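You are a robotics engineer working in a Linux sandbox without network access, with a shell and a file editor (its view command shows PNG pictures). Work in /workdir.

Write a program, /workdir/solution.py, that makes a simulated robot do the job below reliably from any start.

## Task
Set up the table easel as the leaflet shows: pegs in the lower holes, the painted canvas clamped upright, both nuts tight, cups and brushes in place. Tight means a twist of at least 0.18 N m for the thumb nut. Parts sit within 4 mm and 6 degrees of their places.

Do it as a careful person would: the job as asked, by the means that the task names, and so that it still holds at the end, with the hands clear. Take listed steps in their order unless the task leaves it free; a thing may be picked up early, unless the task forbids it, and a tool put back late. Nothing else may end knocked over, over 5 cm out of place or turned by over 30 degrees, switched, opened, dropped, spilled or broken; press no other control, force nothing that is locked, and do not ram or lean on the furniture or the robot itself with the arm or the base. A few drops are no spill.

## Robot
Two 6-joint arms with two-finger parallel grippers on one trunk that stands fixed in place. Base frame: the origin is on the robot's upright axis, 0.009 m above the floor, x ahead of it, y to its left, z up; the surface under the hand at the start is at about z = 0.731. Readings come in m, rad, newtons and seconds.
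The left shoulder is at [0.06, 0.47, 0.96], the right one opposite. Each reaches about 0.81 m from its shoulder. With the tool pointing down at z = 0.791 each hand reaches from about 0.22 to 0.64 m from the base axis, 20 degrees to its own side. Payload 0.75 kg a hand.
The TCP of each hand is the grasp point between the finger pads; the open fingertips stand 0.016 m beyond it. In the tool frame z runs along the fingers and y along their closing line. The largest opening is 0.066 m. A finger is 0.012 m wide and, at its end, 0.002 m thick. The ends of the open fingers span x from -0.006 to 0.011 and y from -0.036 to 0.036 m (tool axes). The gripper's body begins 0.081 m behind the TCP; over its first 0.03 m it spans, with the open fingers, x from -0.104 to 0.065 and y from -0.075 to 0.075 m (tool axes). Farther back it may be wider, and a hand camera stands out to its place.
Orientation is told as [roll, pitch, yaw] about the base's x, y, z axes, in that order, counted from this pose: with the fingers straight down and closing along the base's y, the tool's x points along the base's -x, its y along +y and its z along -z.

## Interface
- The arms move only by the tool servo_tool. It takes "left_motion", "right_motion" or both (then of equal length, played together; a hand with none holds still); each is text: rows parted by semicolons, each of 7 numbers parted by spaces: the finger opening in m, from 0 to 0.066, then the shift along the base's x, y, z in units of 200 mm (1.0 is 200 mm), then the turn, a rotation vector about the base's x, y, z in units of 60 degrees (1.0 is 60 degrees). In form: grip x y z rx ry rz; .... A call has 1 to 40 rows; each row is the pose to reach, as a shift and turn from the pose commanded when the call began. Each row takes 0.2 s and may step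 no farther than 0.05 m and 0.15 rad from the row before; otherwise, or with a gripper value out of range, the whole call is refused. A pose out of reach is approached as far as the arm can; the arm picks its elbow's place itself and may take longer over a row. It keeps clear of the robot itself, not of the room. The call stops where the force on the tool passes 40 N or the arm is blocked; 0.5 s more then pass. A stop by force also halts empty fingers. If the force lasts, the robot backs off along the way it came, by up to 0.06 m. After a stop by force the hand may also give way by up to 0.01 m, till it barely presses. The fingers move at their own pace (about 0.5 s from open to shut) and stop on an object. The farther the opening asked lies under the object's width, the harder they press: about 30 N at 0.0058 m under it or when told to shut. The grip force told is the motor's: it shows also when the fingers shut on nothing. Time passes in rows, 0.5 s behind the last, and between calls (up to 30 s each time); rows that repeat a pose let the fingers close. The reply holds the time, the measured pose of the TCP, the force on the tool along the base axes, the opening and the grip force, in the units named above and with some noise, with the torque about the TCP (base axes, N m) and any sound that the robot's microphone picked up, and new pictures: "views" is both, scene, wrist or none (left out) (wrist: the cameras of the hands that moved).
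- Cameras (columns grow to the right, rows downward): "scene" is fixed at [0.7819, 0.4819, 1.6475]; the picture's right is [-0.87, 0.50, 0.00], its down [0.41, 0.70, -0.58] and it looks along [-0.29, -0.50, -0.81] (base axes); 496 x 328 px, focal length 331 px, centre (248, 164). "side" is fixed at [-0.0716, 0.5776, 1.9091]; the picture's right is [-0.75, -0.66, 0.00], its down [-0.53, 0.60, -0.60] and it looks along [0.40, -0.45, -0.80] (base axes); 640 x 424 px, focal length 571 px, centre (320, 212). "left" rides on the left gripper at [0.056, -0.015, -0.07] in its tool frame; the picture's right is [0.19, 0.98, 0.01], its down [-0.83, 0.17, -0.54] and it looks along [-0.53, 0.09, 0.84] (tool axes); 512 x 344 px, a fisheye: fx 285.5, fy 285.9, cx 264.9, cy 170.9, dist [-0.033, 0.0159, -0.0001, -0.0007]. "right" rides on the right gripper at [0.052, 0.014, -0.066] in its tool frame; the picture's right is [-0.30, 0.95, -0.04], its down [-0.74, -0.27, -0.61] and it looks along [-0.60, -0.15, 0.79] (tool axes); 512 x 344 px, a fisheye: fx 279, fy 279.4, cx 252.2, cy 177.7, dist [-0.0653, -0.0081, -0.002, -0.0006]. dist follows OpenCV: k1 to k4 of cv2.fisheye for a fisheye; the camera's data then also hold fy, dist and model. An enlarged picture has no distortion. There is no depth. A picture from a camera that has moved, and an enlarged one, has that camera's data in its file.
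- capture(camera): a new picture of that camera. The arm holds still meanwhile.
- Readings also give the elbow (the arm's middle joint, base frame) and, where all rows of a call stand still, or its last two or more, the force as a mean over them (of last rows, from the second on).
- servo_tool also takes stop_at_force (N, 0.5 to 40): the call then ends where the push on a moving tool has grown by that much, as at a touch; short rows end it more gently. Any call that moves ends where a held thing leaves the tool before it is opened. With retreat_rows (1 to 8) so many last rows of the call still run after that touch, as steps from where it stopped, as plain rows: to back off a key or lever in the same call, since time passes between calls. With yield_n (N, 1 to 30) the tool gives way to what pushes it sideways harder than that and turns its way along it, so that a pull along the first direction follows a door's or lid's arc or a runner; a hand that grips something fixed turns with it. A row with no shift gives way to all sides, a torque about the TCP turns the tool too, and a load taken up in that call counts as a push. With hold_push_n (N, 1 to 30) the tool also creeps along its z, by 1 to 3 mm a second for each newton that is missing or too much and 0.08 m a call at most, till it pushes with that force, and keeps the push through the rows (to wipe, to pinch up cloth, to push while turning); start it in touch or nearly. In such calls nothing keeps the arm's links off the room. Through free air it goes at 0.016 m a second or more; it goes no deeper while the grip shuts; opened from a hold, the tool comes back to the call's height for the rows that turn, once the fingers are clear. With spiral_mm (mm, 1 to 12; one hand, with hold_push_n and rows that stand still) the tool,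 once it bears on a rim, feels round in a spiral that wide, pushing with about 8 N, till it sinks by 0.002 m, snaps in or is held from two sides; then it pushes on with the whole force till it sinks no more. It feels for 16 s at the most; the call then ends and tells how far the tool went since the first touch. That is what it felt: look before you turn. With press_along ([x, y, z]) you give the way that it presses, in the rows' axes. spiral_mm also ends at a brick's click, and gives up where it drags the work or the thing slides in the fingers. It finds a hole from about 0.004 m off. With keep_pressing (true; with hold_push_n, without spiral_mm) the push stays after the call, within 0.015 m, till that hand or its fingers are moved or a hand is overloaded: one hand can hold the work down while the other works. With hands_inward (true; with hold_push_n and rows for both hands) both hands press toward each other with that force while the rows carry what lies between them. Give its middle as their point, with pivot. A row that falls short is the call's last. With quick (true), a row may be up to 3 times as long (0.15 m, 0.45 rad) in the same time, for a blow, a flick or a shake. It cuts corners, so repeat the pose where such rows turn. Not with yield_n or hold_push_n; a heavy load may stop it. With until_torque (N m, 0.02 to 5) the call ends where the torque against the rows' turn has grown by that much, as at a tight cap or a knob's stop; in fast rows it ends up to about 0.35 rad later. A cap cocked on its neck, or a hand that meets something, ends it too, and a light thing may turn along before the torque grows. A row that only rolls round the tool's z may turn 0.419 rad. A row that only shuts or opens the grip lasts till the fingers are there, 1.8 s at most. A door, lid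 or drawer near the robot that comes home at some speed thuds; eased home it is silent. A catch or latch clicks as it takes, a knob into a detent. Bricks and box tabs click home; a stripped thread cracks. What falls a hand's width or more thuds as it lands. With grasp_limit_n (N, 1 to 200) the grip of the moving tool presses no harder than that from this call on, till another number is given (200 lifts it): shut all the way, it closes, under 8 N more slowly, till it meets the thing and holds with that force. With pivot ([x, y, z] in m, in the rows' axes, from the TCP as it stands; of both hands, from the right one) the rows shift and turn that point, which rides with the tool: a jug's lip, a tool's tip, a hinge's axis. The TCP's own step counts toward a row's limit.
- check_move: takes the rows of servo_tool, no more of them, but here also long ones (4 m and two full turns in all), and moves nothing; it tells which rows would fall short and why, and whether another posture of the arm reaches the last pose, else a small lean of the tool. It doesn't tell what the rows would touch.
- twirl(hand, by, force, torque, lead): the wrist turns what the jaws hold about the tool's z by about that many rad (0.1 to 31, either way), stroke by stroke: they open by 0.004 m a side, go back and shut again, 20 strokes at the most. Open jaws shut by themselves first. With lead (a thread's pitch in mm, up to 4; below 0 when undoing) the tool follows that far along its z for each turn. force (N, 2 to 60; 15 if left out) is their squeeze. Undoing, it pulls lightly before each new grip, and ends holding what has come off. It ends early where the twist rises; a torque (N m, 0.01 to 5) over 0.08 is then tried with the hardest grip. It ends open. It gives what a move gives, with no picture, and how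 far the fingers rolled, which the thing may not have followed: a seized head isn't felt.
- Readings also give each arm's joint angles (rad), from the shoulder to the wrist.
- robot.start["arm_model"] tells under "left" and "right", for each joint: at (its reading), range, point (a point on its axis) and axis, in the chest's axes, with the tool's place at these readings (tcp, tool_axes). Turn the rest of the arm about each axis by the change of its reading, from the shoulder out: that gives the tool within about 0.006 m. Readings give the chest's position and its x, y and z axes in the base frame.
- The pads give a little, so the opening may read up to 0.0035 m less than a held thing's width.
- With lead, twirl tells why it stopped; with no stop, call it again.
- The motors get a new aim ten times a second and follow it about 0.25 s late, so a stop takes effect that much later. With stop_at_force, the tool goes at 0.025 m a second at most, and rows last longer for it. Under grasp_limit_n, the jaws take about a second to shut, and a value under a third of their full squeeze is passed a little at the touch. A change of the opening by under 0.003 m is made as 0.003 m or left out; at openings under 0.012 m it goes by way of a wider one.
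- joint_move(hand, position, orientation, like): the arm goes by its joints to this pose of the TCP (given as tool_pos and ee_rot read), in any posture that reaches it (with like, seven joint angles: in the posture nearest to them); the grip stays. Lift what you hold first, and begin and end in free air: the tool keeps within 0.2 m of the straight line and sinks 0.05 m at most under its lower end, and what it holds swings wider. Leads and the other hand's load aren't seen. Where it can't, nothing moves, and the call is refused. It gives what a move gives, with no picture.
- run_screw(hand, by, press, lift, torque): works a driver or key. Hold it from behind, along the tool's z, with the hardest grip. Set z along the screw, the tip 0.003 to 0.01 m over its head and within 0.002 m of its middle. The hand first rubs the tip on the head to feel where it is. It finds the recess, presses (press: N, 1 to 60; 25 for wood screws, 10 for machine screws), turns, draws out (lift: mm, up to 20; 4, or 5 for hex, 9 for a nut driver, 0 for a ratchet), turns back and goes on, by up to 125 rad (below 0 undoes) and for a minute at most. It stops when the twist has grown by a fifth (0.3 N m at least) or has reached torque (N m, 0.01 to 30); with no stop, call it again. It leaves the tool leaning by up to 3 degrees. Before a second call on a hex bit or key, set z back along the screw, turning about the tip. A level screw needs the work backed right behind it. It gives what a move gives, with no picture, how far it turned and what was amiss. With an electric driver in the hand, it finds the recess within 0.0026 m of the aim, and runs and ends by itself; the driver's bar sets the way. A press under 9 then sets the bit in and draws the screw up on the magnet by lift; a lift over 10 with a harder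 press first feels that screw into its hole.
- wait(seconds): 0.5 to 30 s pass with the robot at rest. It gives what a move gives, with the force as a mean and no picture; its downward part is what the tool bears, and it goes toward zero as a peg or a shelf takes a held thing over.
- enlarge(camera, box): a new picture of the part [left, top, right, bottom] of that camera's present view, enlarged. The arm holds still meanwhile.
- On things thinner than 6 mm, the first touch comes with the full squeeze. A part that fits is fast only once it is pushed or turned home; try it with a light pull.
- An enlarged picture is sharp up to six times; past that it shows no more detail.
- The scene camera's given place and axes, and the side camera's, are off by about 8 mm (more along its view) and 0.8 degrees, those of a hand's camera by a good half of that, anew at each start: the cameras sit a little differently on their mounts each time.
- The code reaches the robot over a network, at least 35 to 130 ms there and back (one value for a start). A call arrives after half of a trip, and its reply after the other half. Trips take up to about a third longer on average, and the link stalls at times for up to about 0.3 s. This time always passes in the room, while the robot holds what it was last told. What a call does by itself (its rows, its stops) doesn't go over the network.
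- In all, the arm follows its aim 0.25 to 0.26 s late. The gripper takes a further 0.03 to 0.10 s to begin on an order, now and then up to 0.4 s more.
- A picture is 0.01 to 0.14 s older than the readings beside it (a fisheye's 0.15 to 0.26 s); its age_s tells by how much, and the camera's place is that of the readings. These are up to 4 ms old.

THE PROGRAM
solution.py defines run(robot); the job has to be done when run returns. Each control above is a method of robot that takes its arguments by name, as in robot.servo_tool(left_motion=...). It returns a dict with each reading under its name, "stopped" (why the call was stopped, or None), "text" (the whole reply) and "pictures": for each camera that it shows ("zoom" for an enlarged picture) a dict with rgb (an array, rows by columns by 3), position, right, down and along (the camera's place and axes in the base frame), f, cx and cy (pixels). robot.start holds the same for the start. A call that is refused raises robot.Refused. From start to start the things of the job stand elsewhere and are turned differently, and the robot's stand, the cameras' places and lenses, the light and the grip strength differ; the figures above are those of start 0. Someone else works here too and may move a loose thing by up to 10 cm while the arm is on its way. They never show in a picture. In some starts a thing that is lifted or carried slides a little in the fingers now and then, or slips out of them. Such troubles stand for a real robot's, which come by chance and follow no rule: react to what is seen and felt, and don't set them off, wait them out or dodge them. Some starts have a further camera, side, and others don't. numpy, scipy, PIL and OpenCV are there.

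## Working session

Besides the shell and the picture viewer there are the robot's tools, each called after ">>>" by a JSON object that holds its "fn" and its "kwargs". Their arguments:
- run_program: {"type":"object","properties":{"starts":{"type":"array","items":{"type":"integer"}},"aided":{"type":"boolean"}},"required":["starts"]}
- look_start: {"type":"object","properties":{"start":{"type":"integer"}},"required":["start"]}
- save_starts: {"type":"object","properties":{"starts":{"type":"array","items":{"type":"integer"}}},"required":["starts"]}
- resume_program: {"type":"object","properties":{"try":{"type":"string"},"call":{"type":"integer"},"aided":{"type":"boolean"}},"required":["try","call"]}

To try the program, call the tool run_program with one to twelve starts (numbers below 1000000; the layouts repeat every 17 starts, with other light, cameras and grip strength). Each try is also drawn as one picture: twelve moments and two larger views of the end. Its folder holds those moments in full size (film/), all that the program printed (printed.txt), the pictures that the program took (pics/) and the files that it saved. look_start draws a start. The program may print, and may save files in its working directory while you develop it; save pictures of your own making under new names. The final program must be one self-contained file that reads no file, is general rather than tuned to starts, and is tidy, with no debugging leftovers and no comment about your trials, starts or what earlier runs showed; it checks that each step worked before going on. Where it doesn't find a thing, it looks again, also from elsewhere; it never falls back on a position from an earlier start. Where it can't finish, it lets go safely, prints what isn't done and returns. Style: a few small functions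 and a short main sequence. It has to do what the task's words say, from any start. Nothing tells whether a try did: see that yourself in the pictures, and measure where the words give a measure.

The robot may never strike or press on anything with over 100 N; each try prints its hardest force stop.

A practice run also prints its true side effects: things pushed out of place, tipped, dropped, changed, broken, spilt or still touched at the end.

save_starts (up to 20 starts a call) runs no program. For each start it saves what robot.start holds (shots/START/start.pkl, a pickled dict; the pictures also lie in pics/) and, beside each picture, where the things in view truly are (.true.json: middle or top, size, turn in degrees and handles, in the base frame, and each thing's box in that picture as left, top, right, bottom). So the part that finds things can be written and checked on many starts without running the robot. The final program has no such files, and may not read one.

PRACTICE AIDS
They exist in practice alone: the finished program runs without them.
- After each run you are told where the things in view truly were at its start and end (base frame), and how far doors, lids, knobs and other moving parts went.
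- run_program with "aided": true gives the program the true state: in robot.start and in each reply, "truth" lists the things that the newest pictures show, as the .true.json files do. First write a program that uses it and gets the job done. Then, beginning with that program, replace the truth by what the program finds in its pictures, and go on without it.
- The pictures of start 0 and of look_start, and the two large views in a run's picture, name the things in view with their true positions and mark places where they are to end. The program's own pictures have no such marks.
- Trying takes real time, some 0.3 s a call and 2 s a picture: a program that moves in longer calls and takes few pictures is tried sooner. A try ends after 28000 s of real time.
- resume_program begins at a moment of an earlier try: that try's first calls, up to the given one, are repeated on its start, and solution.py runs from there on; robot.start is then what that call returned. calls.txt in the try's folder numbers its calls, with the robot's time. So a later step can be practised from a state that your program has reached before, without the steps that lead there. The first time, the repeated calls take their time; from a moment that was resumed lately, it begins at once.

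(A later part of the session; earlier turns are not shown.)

>>> {"fn": "run_program", "kwargs": {"starts": [0,17,3,8]}}

```text
start 0: the program ran to its end; ended at 79 s after 56 calls; force stops 0; side effects: none; picture: runs/011_start0/film.png
truly, at the start (base frame, m): easel base middle [0.469, -0.031, 0.768], turned -83.0 degrees; easel upright middle [0.635, 0.056, 0.854], turned 87.0 degrees; rest peg middle [0.364, -0.325, 0.754], turned -155.0 degrees; easel upright middle [0.603, -0.083, 0.854], turned 98.0 degrees; rest peg middle [0.355, 0.012, 0.754], turned 116.0 degrees; cross rail middle [0.375, 0.284, 0.744], turned 65.0 degrees; picture ledge middle [0.467, 0.24, 0.747], turned 76.0 degrees; top clamp middle [0.567, 0.263, 0.747], turned -106.0 degrees; head rail middle [0.663, 0.224, 0.743], turned -98.0 degrees; painted canvas middle [0.623, -0.319, 0.787], turned 87.0 degrees; dipper cup middle [0.415, -0.284, 0.756], turned 107.0 degrees; dipper cup middle [0.499, -0.517, 0.75], turned -92.0 degrees; blue stencil brush middle [0.53, -0.293, 0.797], turned -135.0 degrees; green stencil brush middle [0.514, -0.401, 0.792], turned -108.0 degrees; yellow stencil brush middle [0.503, -0.238, 0.787], turned -61.0 degrees; thumb nut middle [0.336, -0.142, 0.744], turned -28.0 degrees
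truly, at the end (base frame, m): easel base middle [0.469, -0.031, 0.768], turned -83.0 degrees; easel upright middle [0.635, 0.056, 0.854], turned 87.0 degrees; rest peg middle [0.364, -0.325, 0.754], turned -155.0 degrees; easel upright middle [0.603, -0.083, 0.854], turned 98.0 degrees; rest peg middle [0.355, 0.012, 0.754], turned 116.0 degrees; cross rail middle [0.375, 0.284, 0.744], turned 65.0 degrees; picture ledge middle [0.467, 0.24, 0.747], turned 76.0 degrees; top clamp middle [0.567, 0.263, 0.747], turned -106.0 degrees; head rail middle [0.663, 0.224, 0.743], turned -98.0 degrees; painted canvas middle [0.623, -0.319, 0.787], turned 87.0 degrees; dipper cup middle [0.415, -0.284, 0.756], turned 107.0 degrees; dipper cup middle [0.499, -0.517, 0.75], turned -92.0 degrees; blue stencil brush middle [0.53, -0.293, 0.797], turned -135.0 degrees; green stencil brush middle [0.514, -0.401, 0.792], turned -108.0 degrees; yellow stencil brush middle [0.503, -0.238, 0.787], turned -61.0 degrees; thumb nut middle [0.336, -0.142, 0.744], turned -28.0 degrees
left sync [ 0.2 -0.8 -6.4 12.  18.  -2.1] 1.5
q [ 0.6 -0.1  2.  -0.   1.2  0.6] band [ 1.4 11.4 10.2  4.7  8.1  1.1] bias [ -1.2 -14.9   1.8   0.4  -4.9   1.4] fast [-1.7  0.5  2.1  2.1 -1.7 -5.8] [ 1.   1.8  0.8 -1.8 -0.9 -1.2] [ 0.2  3.   1.   2.7 -5.5  2.8]
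q [ 0.8  0.5  1.4  0.   1.1 -0. ] band [ 2.5 13.7  4.7  4.2  0.5  5.7] bias [ -1.2 -21.    7.7   3.8   0.6  -3.3] fast [-1.5 -2.  -5.7 -1.7 -5.2 -6.6] [ 1.1 -0.1 -3.5 -0.7 -4.6  1.4] [-6.4  0.9 -1.2 -1.5 -0.9 -0.5]
q [ 0.8  0.4  1.  -0.   1.1 -1.5] band [ 0.7 15.1  7.2  4.6  2.7  1.6] bias [ -1.5 -21.8   6.2   3.   -4.1  -2.5] fast [ 0.5  0.3  1.3 -2.8  1.2  2.3] [ 3.8 -3.1 -5.1 -6.3 -3.8 10.5] [ -3.1  -5.5 -11.5  -4.9  -0.    7.6]
q [ 0.7  0.4  1.9  1.5  0.6 -1. ] band [ 1.6 12.8  5.5  4.   3.1 -0.9] bias [  0.4 -17.5  10.1  -1.3  -1.1   5.3] fast [ 0.1  2.8  3.1  5.   5.5 -0.5] [ 2.9  2.7  1.2  3.2 -0.7 -4.3] [-1.8  2.8  0.9  7.   1.1 -3.1]
right sync [  0.8   1.1  -6.7 -11.   21.    0.1] 38.4
q [ 0.6 -0.1  2.   0.   1.2  0.6] band [1.5 7.8 5.2 5.3 1.7 3.1] bias [  3.9 -13.8   3.3  -0.6  -4.    2.8] fast [-3.1  1.3  0.2  0.1  1.9 -6.6] [-1.6 -2.2 -5.9  0.1 -4.7  3.4] [-2.5  6.7  8.4  4.1  4.5 -5.2]
q [ 0.8  0.5  1.4  0.   1.1 -0. ] band [ 3.  14.   7.7  3.5  3.2  4.5] bias [ -0.3 -20.3   6.4   2.1  -3.4   0.4] fast [-0.3  1.9  7.6 -3.8  7.9  0.9] [ 4.6  2.1  4.4 -3.9  2.9  8.1] [-6.9 -4.5 -3.7 -1.6  0.9  0.1]
q [ 0.8  0.4  1.  -0.   1.1  1.5] band [ 1.5 16.3  8.7  5.3  5.3 -0.2] bias [  1.2 -15.   18.9   0.7   5.5   0.8] fast [-1.6 -0.2  0.8  1.1 -0.2 -2. ] [ 3.4  0.7 -1.2  1.  -0.8 -0.4] [-1.9 -1.6  3.5 -2.  -1.2  7.7]
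q [ 0.7  0.4  1.9  1.5  0.6 -3. ] band [ 3.3 13.3  8.9 -4.4  3.3  8.7] bias [ -0.5 -17.5   5.2   9.3   1.1  -3.7] fast [  0.7  -2.8  -5.2  10.7  -1.5 -12.4] [ 1.1 -1.6 -2.9 -6.  -0.4  2.8] [-2.1 -0.4  2.2 13.  -0.3 -8. ]
50.6387403011322 78.6

start 17: the program ran to its end; ended at 80 s after 56 calls; force stops 0; side effects: none; picture: runs/011_start17/film.png
truly, at the start (base frame, m): easel base middle [0.469, -0.031, 0.768], turned -83.0 degrees; easel upright middle [0.635, 0.056, 0.854], turned 87.0 degrees; rest peg middle [0.364, -0.325, 0.754], turned -155.0 degrees; easel upright middle [0.603, -0.083, 0.854], turned 98.0 degrees; rest peg middle [0.355, 0.012, 0.754], turned 116.0 degrees; cross rail middle [0.375, 0.284, 0.744], turned 65.0 degrees; picture ledge middle [0.467, 0.24, 0.747], turned 76.0 degrees; top clamp middle [0.567, 0.263, 0.747], turned -106.0 degrees; head rail middle [0.663, 0.224, 0.743], turned -98.0 degrees; painted canvas middle [0.623, -0.319, 0.787], turned 87.0 degrees; dipper cup middle [0.415, -0.284, 0.756], turned 107.0 degrees; dipper cup middle [0.499, -0.517, 0.75], turned -92.0 degrees; blue stencil brush middle [0.53, -0.293, 0.797], turned -135.0 degrees; green stencil brush middle [0.514, -0.401, 0.792], turned -108.0 degrees; yellow stencil brush middle [0.503, -0.238, 0.787], turned -61.0 degrees; thumb nut middle [0.336, -0.142, 0.744], turned -28.0 degrees
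truly, at the end (base frame, m): easel base middle [0.469, -0.031, 0.768], turned -83.0 degrees; easel upright middle [0.635, 0.056, 0.854], turned 87.0 degrees; rest peg middle [0.364, -0.325, 0.754], turned -155.0 degrees; easel upright middle [0.603, -0.083, 0.854], turned 98.0 degrees; rest peg middle [0.355, 0.012, 0.754], turned 116.0 degrees; cross rail middle [0.375, 0.284, 0.744], turned 65.0 degrees; picture ledge middle [0.467, 0.24, 0.747], turned 76.0 degrees; top clamp middle [0.567, 0.263, 0.747], turned -106.0 degrees; head rail middle [0.663, 0.224, 0.743], turned -98.0 degrees; painted canvas middle [0.623, -0.319, 0.787], turned 87.0 degrees; dipper cup middle [0.415, -0.284, 0.756], turned 107.0 degrees; dipper cup middle [0.499, -0.517, 0.75], turned -92.0 degrees; blue stencil brush middle [0.53, -0.293, 0.797], turned -135.0 degrees; green stencil brush middle [0.514, -0.401, 0.792], turned -108.0 degrees; yellow stencil brush middle [0.503, -0.238, 0.787], turned -61.0 degrees; thumb nut middle [0.336, -0.142, 0.744], turned -28.0 degrees
left sync [ 0.4 -1.2 -6.7 12.  21.  -0.1] 1.4
q [ 0.6 -0.1  2.  -0.   1.2  0.6] band [ 0.6 12.5  9.4  4.4  6.5  0.8] bias [  0.8 -14.    4.8  -2.6  -1.    5. ] fast [-2.1 -0.8  0.   4.1 -1.4 -7.9] [-2.6  7.4  8.   4.1  7.8 -9.2] [ 2.1  1.4  0.8  3.  -2.   3.6]
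q [ 0.8  0.5  1.4  0.   1.1 -0. ] band [ 4.1 16.2  8.7 -0.9  5.1  8.8] bias [ -0.4 -22.6   4.2   0.9  -6.1  -0.9] fast [-1.7 -2.  -5.2  4.5 -5.1 -7.2] [ 1.7  4.7  5.5 -1.4  6.5  5. ] [-4.1  2.   0.1  3.7 -2.  -1.3]
q [ 0.8  0.4  1.  -0.   1.1 -1.5] band [ 1.  13.2  3.9  4.9 -0.3  1. ] bias [  0.5 -19.8   8.9   2.2  -2.1   3.1] fast [ 2.8 -0.4  1.5 -8.3 -0.5  4.4] [-1.6  4.   5.6  4.5  2.2 -8.9] [-5.4  1.1  1.  -1.4 -0.1  1.4]
q [ 0.7  0.4  1.9  1.5  0.6 -1. ] band [ 1.4 13.8  5.8  7.2  5.6 -4.3] bias [ -0.8 -16.2   8.8   4.3   4.5  -0. ] fast [ 1.9 -4.1 -1.9 -1.8 -7.5  5.3] [  1.5  -2.6  -3.    3.3  -1.9 -10.4] [-3.1 -0.6 -0.6  1.6 -2.5  0.5]
right sync [  2.1  -0.9  -6.6 -12.   19.    0.1] 39.1
q [ 0.6 -0.1  2.   0.   1.2  0.6] band [2.1 8.8 9.  4.  4.7 3.3] bias [  0.1 -10.6   8.5  -0.1   0.7  -0. ] fast [ 2.4 -2.2 -4.5 -1.1 -3.5 -0.8] [ 1.2 -3.9 -2.7 -3.1 -2.8  3.5] [-3.   3.   0.8  3.1 -1.2 -1.7]
q [ 0.8  0.5  1.4  0.   1.1 -0. ] band [ 3.3 14.8  9.1  1.8  4.4  7.9] bias [  0.  -22.5   5.2   1.2  -3.8  -0.5] fast [-1.6  3.1  3.3  0.7  2.3 -1.4] [ 1.3  0.8 -0.9 -0.3 -4.   5.3] [-6.   0.7  2.9  2.1  3.3 -4.4]
q [ 0.8  0.4  1.  -0.   1.1  1.5] band [ 1.5 13.1  4.4  4.5  0.7  0.2] bias [  0.2 -20.    7.8   1.1  -6.2  -1. ] fast [ 1.8  1.5  4.5 -3.8  6.7  3.6] [ 0.5  3.5  6.5  3.9  7.  -6. ] [-4.1  2.3  5.1 -2.7  6.6  1.5]
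q [ 0.7  0.4  1.9  1.5  0.6 -3. ] band [ 2.9 13.3  6.   8.5  5.1 -7.1] bias [ -0.2 -17.2   8.4   2.    1.5   5.4] fast [ 0.2 -2.3 -1.3  2.2 -1.5  3.3] [  2.1   1.4  -2.9  10.9  -0.2 -16.9] [-5.2  1.8  2.6  4.2  2.  -1.3]
52.33873915672302 80.2

start 3: the program ran to its end; ended at 81 s after 56 calls; force stops 0; side effects: none; picture: runs/011_start3/film.png
truly, at the start (base frame, m): easel base middle [0.416, -0.03, 0.783], turned -93.0 degrees; easel upright middle [0.598, 0.081, 0.869], turned 85.0 degrees; rest peg middle [0.305, -0.033, 0.768], turned 102.0 degrees; easel upright middle [0.587, -0.059, 0.869], turned 85.0 degrees; rest peg middle [0.286, -0.228, 0.768], turned 96.0 degrees; cross rail middle [0.341, 0.265, 0.758], turned 66.0 degrees; picture ledge middle [0.445, 0.237, 0.762], turned 100.0 degrees; top clamp middle [0.533, 0.221, 0.761], turned 83.0 degrees; head rail middle [0.617, 0.339, 0.757], turned 154.0 degrees; painted canvas middle [0.578, -0.294, 0.801], turned 85.0 degrees; dipper cup middle [0.351, -0.268, 0.77], turned -24.0 degrees; dipper cup middle [0.42, -0.451, 0.764], turned -45.0 degrees; blue stencil brush middle [0.478, -0.286, 0.812], turned -66.0 degrees; green stencil brush middle [0.483, -0.221, 0.807], turned -146.0 degrees; yellow stencil brush middle [0.451, -0.36, 0.802], turned 47.0 degrees; thumb nut middle [0.414, -0.275, 0.759], turned -113.0 degrees
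truly, at the end (base frame, m): easel base middle [0.416, -0.03, 0.783], turned -93.0 degrees; easel upright middle [0.598, 0.081, 0.869], turned 85.0 degrees; rest peg middle [0.305, -0.033, 0.768], turned 102.0 degrees; easel upright middle [0.587, -0.059, 0.869], turned 85.0 degrees; rest peg middle [0.286, -0.228, 0.768], turned 96.0 degrees; cross rail middle [0.341, 0.265, 0.758], turned 66.0 degrees; picture ledge middle [0.445, 0.237, 0.762], turned 100.0 degrees; top clamp middle [0.533, 0.221, 0.761], turned 83.0 degrees; head rail middle [0.617, 0.339, 0.757], turned 154.0 degrees; painted canvas middle [0.578, -0.294, 0.801], turned 85.0 degrees; dipper cup middle [0.351, -0.268, 0.77], turned -24.0 degrees; dipper cup middle [0.42, -0.451, 0.764], turned -45.0 degrees; blue stencil brush middle [0.478, -0.286, 0.812], turned -66.0 degrees; green stencil brush middle [0.483, -0.221, 0.807], turned -146.0 degrees; yellow stencil brush middle [0.451, -0.36, 0.802], turned 47.0 degrees; thumb nut middle [0.414, -0.275, 0.759], turned -113.0 degrees
left sync [ 0.9 -0.9 -6.9 10.  21.  -0.1] 1.7
q [ 0.6 -0.1  2.  -0.   1.2  0.6] band [ 4.5 10.8  7.8  1.5  3.   8.4] bias [  2.3 -12.2   6.8  -1.9  -0.7   2.7] fast [-4.3 -0.3 -0.9  2.3 -1.5 -8.5] [ 2.3 -4.5 -4.9  0.2 -5.   5.3] [-5.6  0.5  2.5  6.4  3.1 -9.1]
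q [ 0.8  0.5  1.4  0.   1.1 -0. ] band [ 1.8 13.3  5.   2.6 -0.7  3.6] bias [ -0.6 -18.7  10.5  -0.2   0.3   0.9] fast [-0.6  0.9  3.1  4.9  6.  -1. ] [-0.4 -2.3 -4.   0.9 -6.  -0.8] [-3.6  0.3  3.7  1.   9.2  4.6]
q [ 0.8  0.4  1.  -0.   1.1 -1.5] band [ 1.1 14.1  7.1  4.   3.6  0.9] bias [ -2.  -20.1   8.6   3.6  -3.5  -1.7] fast [ 3.6  4.   5.9 -8.8  4.5  4.8] [ 2.7 -0.5  0.  -2.2 -0.5  5. ] [-4.   1.4  3.2 -4.3  0.9  5. ]
q [ 0.7  0.4  1.9  1.5  0.6 -1. ] band [ 3.5 13.7  9.4 -5.8  1.6 10.5] bias [  0.3 -18.7   8.3   0.5   2.1  -0.3] fast [ -1.5  -1.   -4.5  12.4   2.6 -10.5] [ 2.  -0.2  0.9 -4.7 -3.9  9.1] [-3.7  0.1 -0.5 12.6 -0.3 -6.4]
right sync [  0.4   0.7  -6.6 -12.   21.    2.1] 39.7
q [ 0.6 -0.1  2.   0.   1.2  0.6] band [ 3.1 10.   8.   0.3  5.3  3. ] bias [  1.4 -12.6   6.1  -0.9  -2.    3.9] fast [ 1.4  1.2  1.6  1.5  1.2 -2.5] [-1.2  0.7  0.7 -0.4  0.2 -6. ] [-8.2  2.   2.3 10.5  1.4 -8.3]
q [ 0.8  0.5  1.4  0.   1.1 -0. ] band [ 2.9 13.   5.4  2.9  2.9  7. ] bias [ -0.8 -21.8   5.2   2.7  -4.1  -2.9] fast [-1.8  5.1  9.6  0.4 11.5  1.8] [ 5.  -1.7 -3.7 -6.1 -0.2  8.4] [-4.4  6.5 13.2 -4.  11.8  2.9]
q [ 0.8  0.4  1.  -0.   1.1  1.5] band [ 0.6 14.7  8.   4.2  4.4  0.9] bias [ -0.5 -18.1  12.5  -0.5   2.1  -3.7] fast [-0.6 -2.8 -5.1  1.5 -6.7  4.9] [ 0.9  1.8 -2.9  0.6 -7.5  2.4] [-4.6 -3.3 -6.7  2.1 -6.7  3.9]
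q [ 0.7  0.4  1.9  1.5  0.6 -3. ] band [ 3.3 12.7  9.2  0.5  2.9  8.8] bias [  1.3 -19.2   6.1   2.8  -2.1   2.1] fast [-2.2  0.9  0.4 -1.6  4.4 -2.2] [-1.2  0.5  2.4  1.5  2.8 -2.6] [-7.7  3.2  1.6  5.6  3.9 -5. ]
51.75942850112915 81.1

start 8: the program ran to its end; ended at 79 s after 56 calls; force stops 0; side effects: none; picture: runs/011_start8/film.png
truly, at the start (base frame, m): easel base middle [0.424, -0.158, 0.781], turned -72.0 degrees; easel upright middle [0.576, -0.032, 0.867], turned 87.0 degrees; rest peg middle [0.284, -0.07, 0.767], turned -51.0 degrees; easel upright middle [0.569, -0.172, 0.867], turned -96.0 degrees; rest peg middle [0.499, -0.415, 0.767], turned -54.0 degrees; cross rail middle [0.302, 0.176, 0.757], turned 86.0 degrees; picture ledge middle [0.425, 0.164, 0.76], turned 81.0 degrees; top clamp middle [0.517, 0.159, 0.76], turned -82.0 degrees; head rail middle [0.595, 0.209, 0.756], turned 132.0 degrees; painted canvas middle [0.568, -0.407, 0.8], turned 87.0 degrees; dipper cup middle [0.285, -0.118, 0.769], turned 32.0 degrees; dipper cup middle [0.367, -0.482, 0.769], turned -72.0 degrees; blue stencil brush middle [0.468, -0.402, 0.81], turned 85.0 degrees; green stencil brush middle [0.449, -0.33, 0.805], turned -77.0 degrees; yellow stencil brush middle [0.465, -0.467, 0.8], turned -9.0 degrees; thumb nut middle [0.285, -0.283, 0.757], turned -3.0 degrees
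truly, at the end (base frame, m): easel base middle [0.424, -0.158, 0.781], turned -72.0 degrees; easel upright middle [0.576, -0.032, 0.867], turned 87.0 degrees; rest peg middle [0.284, -0.07, 0.767], turned -51.0 degrees; easel upright middle [0.569, -0.172, 0.867], turned -96.0 degrees; rest peg middle [0.499, -0.415, 0.767], turned -54.0 degrees; cross rail middle [0.302, 0.176, 0.757], turned 86.0 degrees; picture ledge middle [0.425, 0.164, 0.76], turned 81.0 degrees; top clamp middle [0.517, 0.159, 0.76], turned -82.0 degrees; head rail middle [0.595, 0.209, 0.756], turned 132.0 degrees; painted canvas middle [0.568, -0.407, 0.8], turned 87.0 degrees; dipper cup middle [0.285, -0.118, 0.769], turned 32.0 degrees; dipper cup middle [0.367, -0.482, 0.769], turned -72.0 degrees; blue stencil brush middle [0.468, -0.402, 0.81], turned 85.0 degrees; green stencil brush middle [0.449, -0.33, 0.805], turned -77.0 degrees; yellow stencil brush middle [0.465, -0.467, 0.8], turned -9.0 degrees; thumb nut middle [0.285, -0.283, 0.757], turned -3.0 degrees
left sync [ 0.1 -1.5 -7.4 14.  19.  -0.1] 2.1
q [ 0.6 -0.1  2.  -0.   1.2  0.6] band [ 3.8 10.   6.5  3.   3.3  1.7] bias [  4.  -13.3   6.7   0.1  -0.2   2.2] fast [-3.3 -0.  -4.6  2.4 -3.1  1.2] [-1.8  1.9 -0.   1.8 -4.1 -7.3] [-4.9  4.6  7.8 -0.3  6.3  3.8]
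q [ 0.8  0.5  1.4  0.   1.1 -0. ] band [ 4.3 13.6  3.7 -0.3  0.8  5.3] bias [ -1.4 -22.1   1.9   1.1  -5.8  -2.5] fast [-1.2  2.7  7.9 -0.2  6.9  4.5] [ 4.6  5.5  8.7 -3.2  4.9  3.9] [-3.8  8.5 19.5  2.9 12.7  3.9]
q [ 0.8  0.4  1.  -0.   1.1 -1.5] band [ 3.8 14.   2.9 -1.2 -1.1  5.7] bias [ -0.8 -20.2   6.7  -0.3  -5.9  -1. ] fast [ 0.9 -1.6 -1.8  4.7  1.   3.8] [-1.1 -4.7 -8.6  0.9 -7.  -1.1] [-9.4  6.2 23.5  6.2 18.8 -3. ]
q [ 0.7  0.4  1.9  1.5  0.6 -1. ] band [ 1.4 13.5  5.9 -0.3  3.4  0.4] bias [ -1.1 -16.4   9.8   0.4   2.   -1.3] fast [ 1.7  4.2  2.3  9.8 -3.7  0.9] [-1.1  1.7  0.1  4.9  4.  -4.8] [-4.7  5.9  1.6 13.6  2.  -5.8]
right sync [ 1.2  0.4 -6.6 -9.  17.   2.1] 38.7
q [ 0.6 -0.1  2.   0.   1.2  0.6] band [3.9 7.  6.3 2.5 3.6 6.9] bias [ -3.5 -10.9   5.5   0.2  -3.5  -3.4] fast [-1.3 -1.5  2.1 -3.4  5.1 -3.4] [ 0.8 -0.5  0.1  1.9 -1.4  3.2] [-2.1  6.3  8.9  0.4  9.  -2.6]
q [ 0.8  0.5  1.4  0.   1.1 -0. ] band [ 2.7 13.8  7.  -0.2  4.7  5.8] bias [  1.  -20.7   6.    0.3  -1.3   2.3] fast [-0.4  6.3  7.7 -0.6  0.5 -0.8] [-1.4 -3.3 -6.7 -2.7 -2.9  1.7] [-7.2  9.  13.1  9.4  2.8 -5.6]
q [ 0.8  0.4  1.  -0.   1.1  1.5] band [ 3.3 11.   1.6 -0.4 -2.   3. ] bias [  1.7 -21.5   3.5  -1.5  -5.    1. ] fast [-3.5  7.5 12.3  3.6 10.7 -4.8] [ 2.9 -0.1  2.6 -6.5  2.7  2.3] [-7.9  3.8  1.3  8.5 -0.6 -4.6]
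q [ 0.7  0.4  1.9  1.5  0.6 -3. ] band [ 1.6 12.5  6.2  2.3  5.9  1. ] bias [ -1.5 -19.1   5.6   6.5   2.5  -2.6] fast [ 0.1  2.2  3.6 -1.8  1.   7.7] [ 1.5 -4.1 -1.3 -3.8  0.2 -0.4] [-5.8  6.1 10.8 -1.5  0.3  9.5]
50.44393515586853 78.8
```

```bash
cd /workdir && ls -la . src tools tmp runs | head -120 && cat src/a_geometry.py
```

```text
.:
total 52
drwxr-xr-x  9 agent agent  4096 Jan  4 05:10 .
drwxr-xr-x 22 root  root   4096 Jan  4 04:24 ..
drwxr-xr-x  2 agent agent  4096 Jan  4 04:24 pics
drwxr-xr-x 17 agent agent  4096 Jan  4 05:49 runs
drwxr-xr-x 19 agent agent  4096 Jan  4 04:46 shots
-rw-r--r--  1 agent agent 12308 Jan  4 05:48 solution.py
drwxr-xr-x  2 agent agent  4096 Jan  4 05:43 src
drwxr-xr-x  3 agent agent  4096 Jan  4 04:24 start0
drwxr-xr-x  2 agent agent  4096 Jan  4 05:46 tmp
drwxr-xr-x  2 agent agent  4096 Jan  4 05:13 tools

runs:
total 68
drwxr-xr-x 17 agent agent 4096 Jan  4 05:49 .
drwxr-xr-x  9 agent agent 4096 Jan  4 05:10 ..
drwxr-xr-x  4 agent agent 4096 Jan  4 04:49 002_start0
drwxr-xr-x  4 agent agent 4096 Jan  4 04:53 003_start0
drwxr-xr-x  4 agent agent 4096 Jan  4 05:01 004_start0
drwxr-xr-x  4 agent agent 4096 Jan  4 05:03 005_start14
drwxr-xr-x  4 agent agent 4096 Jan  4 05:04 006_start14
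drwxr-xr-x  4 agent agent 4096 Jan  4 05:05 007_start14
drwxr-xr-x  4 agent agent 4096 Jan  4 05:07 008_start0
drwxr-xr-x  4 agent agent 4096 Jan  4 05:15 009_start0
drwxr-xr-x  4 agent agent 4096 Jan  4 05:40 010_start0
drwxr-xr-x  4 agent agent 4096 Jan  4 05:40 010_start17
drwxr-xr-x  4 agent agent 4096 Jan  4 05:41 010_start3
drwxr-xr-x  4 agent agent 4096 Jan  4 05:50 011_start0
drwxr-xr-x  4 agent agent 4096 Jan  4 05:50 011_start17
drwxr-xr-x  4 agent agent 4096 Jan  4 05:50 011_start3
drwxr-xr-x  4 agent agent 4096 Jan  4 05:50 011_start8

src:
total 20
drwxr-xr-x 2 agent agent 4096 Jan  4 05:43 .
drwxr-xr-x 9 agent agent 4096 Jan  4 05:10 ..
-rw-r--r-- 1 agent agent 8913 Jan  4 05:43 a_geometry.py

tmp:
total 18632
drwxr-xr-x 2 agent agent    4096 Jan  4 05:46 .
drwxr-xr-x 9 agent agent    4096 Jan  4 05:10 ..
-rw-r--r-- 1 agent agent    3229 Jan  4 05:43 base.pkl
-rw-r--r-- 1 agent agent  616163 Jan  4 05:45 cams.pkl
-rw-r--r-- 1 agent agent    1158 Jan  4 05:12 g1.py
-rw-r--r-- 1 agent agent    1481 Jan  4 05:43 g2.py
-rw-r--r-- 1 agent agent     881 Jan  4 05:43 g3.py
-rw-r--r-- 1 agent agent    2361 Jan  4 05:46 g4.py
-rw-r--r-- 1 agent agent 4743152 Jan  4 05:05 leaf.png
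-rw-r--r-- 1 agent agent 4600874 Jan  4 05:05 leafA.png
-rw-r--r-- 1 agent agent 4743152 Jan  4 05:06 leafB.png
-rw-r--r-- 1 agent agent 2319974 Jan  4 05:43 m.png
-rw-r--r-- 1 agent agent 2016051 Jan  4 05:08 m2.png

tools:
total 40
drwxr-xr-x 2 agent agent 4096 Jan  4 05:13 .
drwxr-xr-x 9 agent agent 4096 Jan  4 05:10 ..
-rw-r--r-- 1 agent agent 2279 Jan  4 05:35 arm0.py
-rw-r--r-- 1 agent agent 5522 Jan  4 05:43 calib_geo.py
-rw-r--r-- 1 agent agent 1319 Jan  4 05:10 geo0.py
-rw-r--r-- 1 agent agent 1814 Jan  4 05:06 lib0.py
-rw-r--r-- 1 agent agent  868 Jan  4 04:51 mont.py
-rw-r--r-- 1 agent agent  618 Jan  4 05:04 stitch.py
-rw-r--r-- 1 agent agent  930 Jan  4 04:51 truths.py
import time

import cv2
import numpy as np
from scipy.spatial.transform import Rotation

MM = 0.001
DEG = np.pi / 180
X, Y, Z = np.eye(3)


# ---------------------------------------------------------------- poses

def turn(vector):
    """Rotation matrix of a rotation vector."""
    return cv2.Rodrigues(np.asarray(vector, float))[0]


def turn_of(matrix):
    """Rotation vector of a rotation matrix."""
    return Rotation.from_matrix(matrix[:3, :3]).as_rotvec()


def pose(place=(0, 0, 0), axes=None):
    result = np.eye(4)
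    result[:3, 3] = place
    if axes is not None:
        result[:3, :3] = axes
    return result


def flat_pose(x, y, z, yaw=0.0):
    return pose((x, y, z), turn(Z * yaw))


def inverse(p):
    return pose(-p[:3, :3].T @ p[:3, 3], p[:3, :3].T)


def carry(p, points):
    """Points given in the frame p, told in the frame that p is given in."""
    return np.asarray(points, float) @ p[:3, :3].T + p[:3, 3]


def shifted(p, shift):
    return pose(p[:3, 3] + shift, p[:3, :3])


def nudged(p, twist, about=None):
    """p turned by twist[3:] about a point (its origin if none), then shifted by twist[:3]."""
    about = p[:3, 3] if about is None else about
    r = turn(twist[3:])
    return pose(r @ (p[:3, 3] - about) + about + twist[:3], r @ p[:3, :3])


def twist_to(start, end):
    return np.r_[end[:3, 3] - start[:3, 3], turn_of(end[:3, :3] @ start[:3, :3].T)]


def yaw_of(p):
    return np.arctan2(p[1, 0], p[0, 0])


def norm(v):
    return np.linalg.norm(v, axis=-1)


def unit(v):
    v = np.asarray(v, float)
    return v / (norm(v)[..., None] + 1e-12)


def wrapped(angle, period=2 * np.pi):
    return (angle + period / 2) % period - period / 2


# ---------------------------------------------------------------- shapes

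class Shape:
    """A part as a camera sees it (points on its edges) and as boxes that fill it. Built in mm."""

    def __init__(self):
        self.rows = np.zeros((0, 16))   # point, tangent, two face normals, radius, dark side
        self.boxes = []

    def edge(self, a, b, face, other=None, dark=(0, 0, 0), radius=0.0, gap=3.0):
        a, b = np.array(a, float), np.array(b, float)
        count = max(1, int(round(norm(b - a) / gap)))
        points = a + (b - a) * ((np.arange(count) + 0.5) / count)[:, None]
        rest = np.r_[unit(b - a), face, face if other is None else other, radius * MM, dark]
        self.rows = np.vstack([self.rows, np.c_[points * MM, np.tile(rest, (count, 1))]])
        return self

    def solid(self, low, high):
        low, high = np.array([low, high], float) * MM
        self.boxes.append((pose((low + high) / 2), (high - low) / 2))
        return self

    def join(self, other, at):
        rows = other.rows.copy()
        rows[:, :3] = carry(at, rows[:, :3])
        for column in (3, 6, 9, 13):
            rows[:, column:column + 3] = rows[:, column:column + 3] @ at[:3, :3].T
        self.rows = np.vstack([self.rows, rows])
        self.boxes += [(at @ middle, half) for middle, half in other.boxes]
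        return self

    def prism(self, section, x0, x1, gap=4.0):
        """Edges of a bar along x whose section runs counter-clockwise in (y, z)."""
        corners = np.c_[np.zeros(len(section)), section]
        ahead = np.roll(corners, -1, 0)
        faces = np.cross(unit(ahead - corners), X)
        for a, b, face, before in zip(corners, ahead, faces, np.roll(faces, 1, 0)):
            self.edge(a + X * x0, a + X * x1, face, before, gap=gap * 1.5)
            self.edge(a + X * x0, b + X * x0, face, -X, gap=gap / 2)
            self.edge(a + X * x1, b + X * x1, face, X, gap=gap / 2)
        return self

    def block(self, low, high, gap=4.0):
        (x0, y0, z0), (x1, y1, z1) = low, high
        return self.prism([(y0, z0), (y1, z0), (y1, z1), (y0, z1)], x0, x1, gap).solid(low, high)

    def slot(self, x, y, z, length, width, face=Z):
        """Rim of a rectangular hole in a level face."""
        corners = np.array([(-1, -1, 0), (1, -1, 0), (1, 1, 0), (-1, 1, 0)]) * (length / 2, width / 2, 0)
        for a, b in zip(corners, np.roll(corners, -1, 0)):
            self.edge(a + (x, y, z), b + (x, y, z), face, dark=-unit(a + b), gap=1.5)
        return self

    def ring(self, centre, radius, face=Z, wall=False, dark=False, count=20):
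        """A circle in a face: the rim of a hole, or with wall that of a cylinder's end."""
        u = unit(np.cross(face, (0.3, 0.5, 0.8)))
        v = np.cross(face, u)
        for angle in np.arange(count) * 2 * np.pi / count:
            out = u * np.cos(angle) + v * np.sin(angle)
            point, tangent = np.array(centre) + out * radius, np.cross(face, out) * 0.1
            self.edge(point - tangent, point + tangent, face, out if wall else face, -out * dark)
        return self

    def rod(self, z0, z1, radius, x=0.0, y=0.0, gap=2.0):
        """Both flanks of a cylinder along z."""
        for side in (radius, -radius):
            self.edge((x, y, z0), (x, y, z1), Z, radius=side, gap=gap)
        half = radius * 0.7
        return self.solid((x - half, y - half, z0), (x + half, y + half, z1))

    def outline(self, eye):
        """Edge points that face an eye (in the part's frame): point, tangent, dark side."""
        point, tangent, face, other, radius, dark = np.split(self.rows, [3, 6, 9, 12, 13], 1)
        sight = unit(eye - point)
        point = point + radius * unit(np.cross(tangent, sight))
        facing = np.maximum((face * sight).sum(1), (other * sight).sum(1)) > 0.08
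        keep = (facing | (radius[:, 0] != 0)) & (norm(np.cross(tangent, sight)) > 0.2)
        return point[keep], tangent[keep], dark[keep]

    def hides(self, eye, points, grow=-0.3 * MM):
        """Which points (in the part's frame) lie behind the part, seen from the eye."""
        hidden = np.zeros(len(points), bool)
        for middle, half in self.boxes:
            start = carry(inverse(middle), eye)
            sight = (points - eye) @ middle[:3, :3] + 1e-12
            a, b = (-half - grow - start) / sight, (half + grow - start) / sight
            enter, leave = np.minimum(a, b).max(1), np.maximum(a, b).min(1)
            hidden |= (enter < leave) & (enter < 1) & (leave > 0)
        return hidden


# ---------------------------------------------------------------- pictures

class View:
    """A picture, its lens and the pose of its camera."""

    def __init__(self, picture):
        self.rgb = np.ascontiguousarray(picture["rgb"])
        u, _, v = np.linalg.svd(np.array([picture["right"], picture["down"], picture["along"]]).T)
        self.pose = pose(picture["position"], u @ v)
        self.focus = np.array([picture["f"], picture.get("fy", picture["f"])])
        self.centre = np.array([picture["cx"], picture["cy"]]) - 0.5
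        self.dist = np.array(picture["dist"]) if picture.get("model") == "fisheye" else None
        self.size = np.array(self.rgb.shape[1::-1])
        self.tone = self.rgb.astype(np.float32)
        self.free = np.ones(self.rgb.shape[:2], np.uint8)
        self.blurs = {}

    def bend(self, angle):
        return angle * (1 + np.polyval(np.r_[self.dist[::-1], 0], angle ** 2))

    def pixels(self, points):
        local = (np.asarray(points) - self.pose[:3, 3]) @ self.pose[:3, :3]
        if self.dist is None:
            flat = local[..., :2] / np.maximum(local[..., 2:], 1e-6)
        else:
            off = norm(local[..., :2]) + 1e-12
            angle = np.arctan2(off, local[..., 2])
            flat = local[..., :2] * (np.where(angle < 1.2, self.bend(angle), 9) / off)[..., None]
        return flat * self.focus + self.centre

    def rays(self, pixels):
        flat = (np.asarray(pixels, float) - self.centre) / self.focus
        off = norm(flat) + 1e-12
        if self.dist is None:
            angle = np.arctan(off)
        else:
            table = np.linspace(0, 1.3, 600)
            angle = np.interp(off, self.bend(table), table)
        local = np.concatenate([flat * (np.sin(angle) / off)[..., None], np.cos(angle)[..., None]], -1)
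        return local @ self.pose[:3, :3].T

    def blurred(self, sigma):
        sigma = round(max(sigma, 0.7), 1)
        if sigma not in self.blurs:
            self.blurs[sigma] = cv2.GaussianBlur(self.tone, (0, 0), sigma)
        return self.blurs[sigma]

    def shows(self, pixels):
        return sample(self.free, pixels, cv2.INTER_NEAREST, cv2.BORDER_CONSTANT) > 0


def sample(image, pixels, how=cv2.INTER_LINEAR, border=cv2.BORDER_REPLICATE):
    """The image's values at an array of (column, row) places."""
    flat = np.clip(pixels, -1e4, 1e4).reshape(-1, 2).astype(np.float32)
    count = len(flat)
    grid = np.resize(flat, (count // 1024 + 1, 1024, 2)) if count else np.zeros((1, 1, 2), np.float32)
    values = cv2.remap(image, grid, None, how, borderMode=border)
    return values.reshape((-1,) + image.shape[2:])[:count].reshape(pixels.shape[:-1] + image.shape[2:])
```

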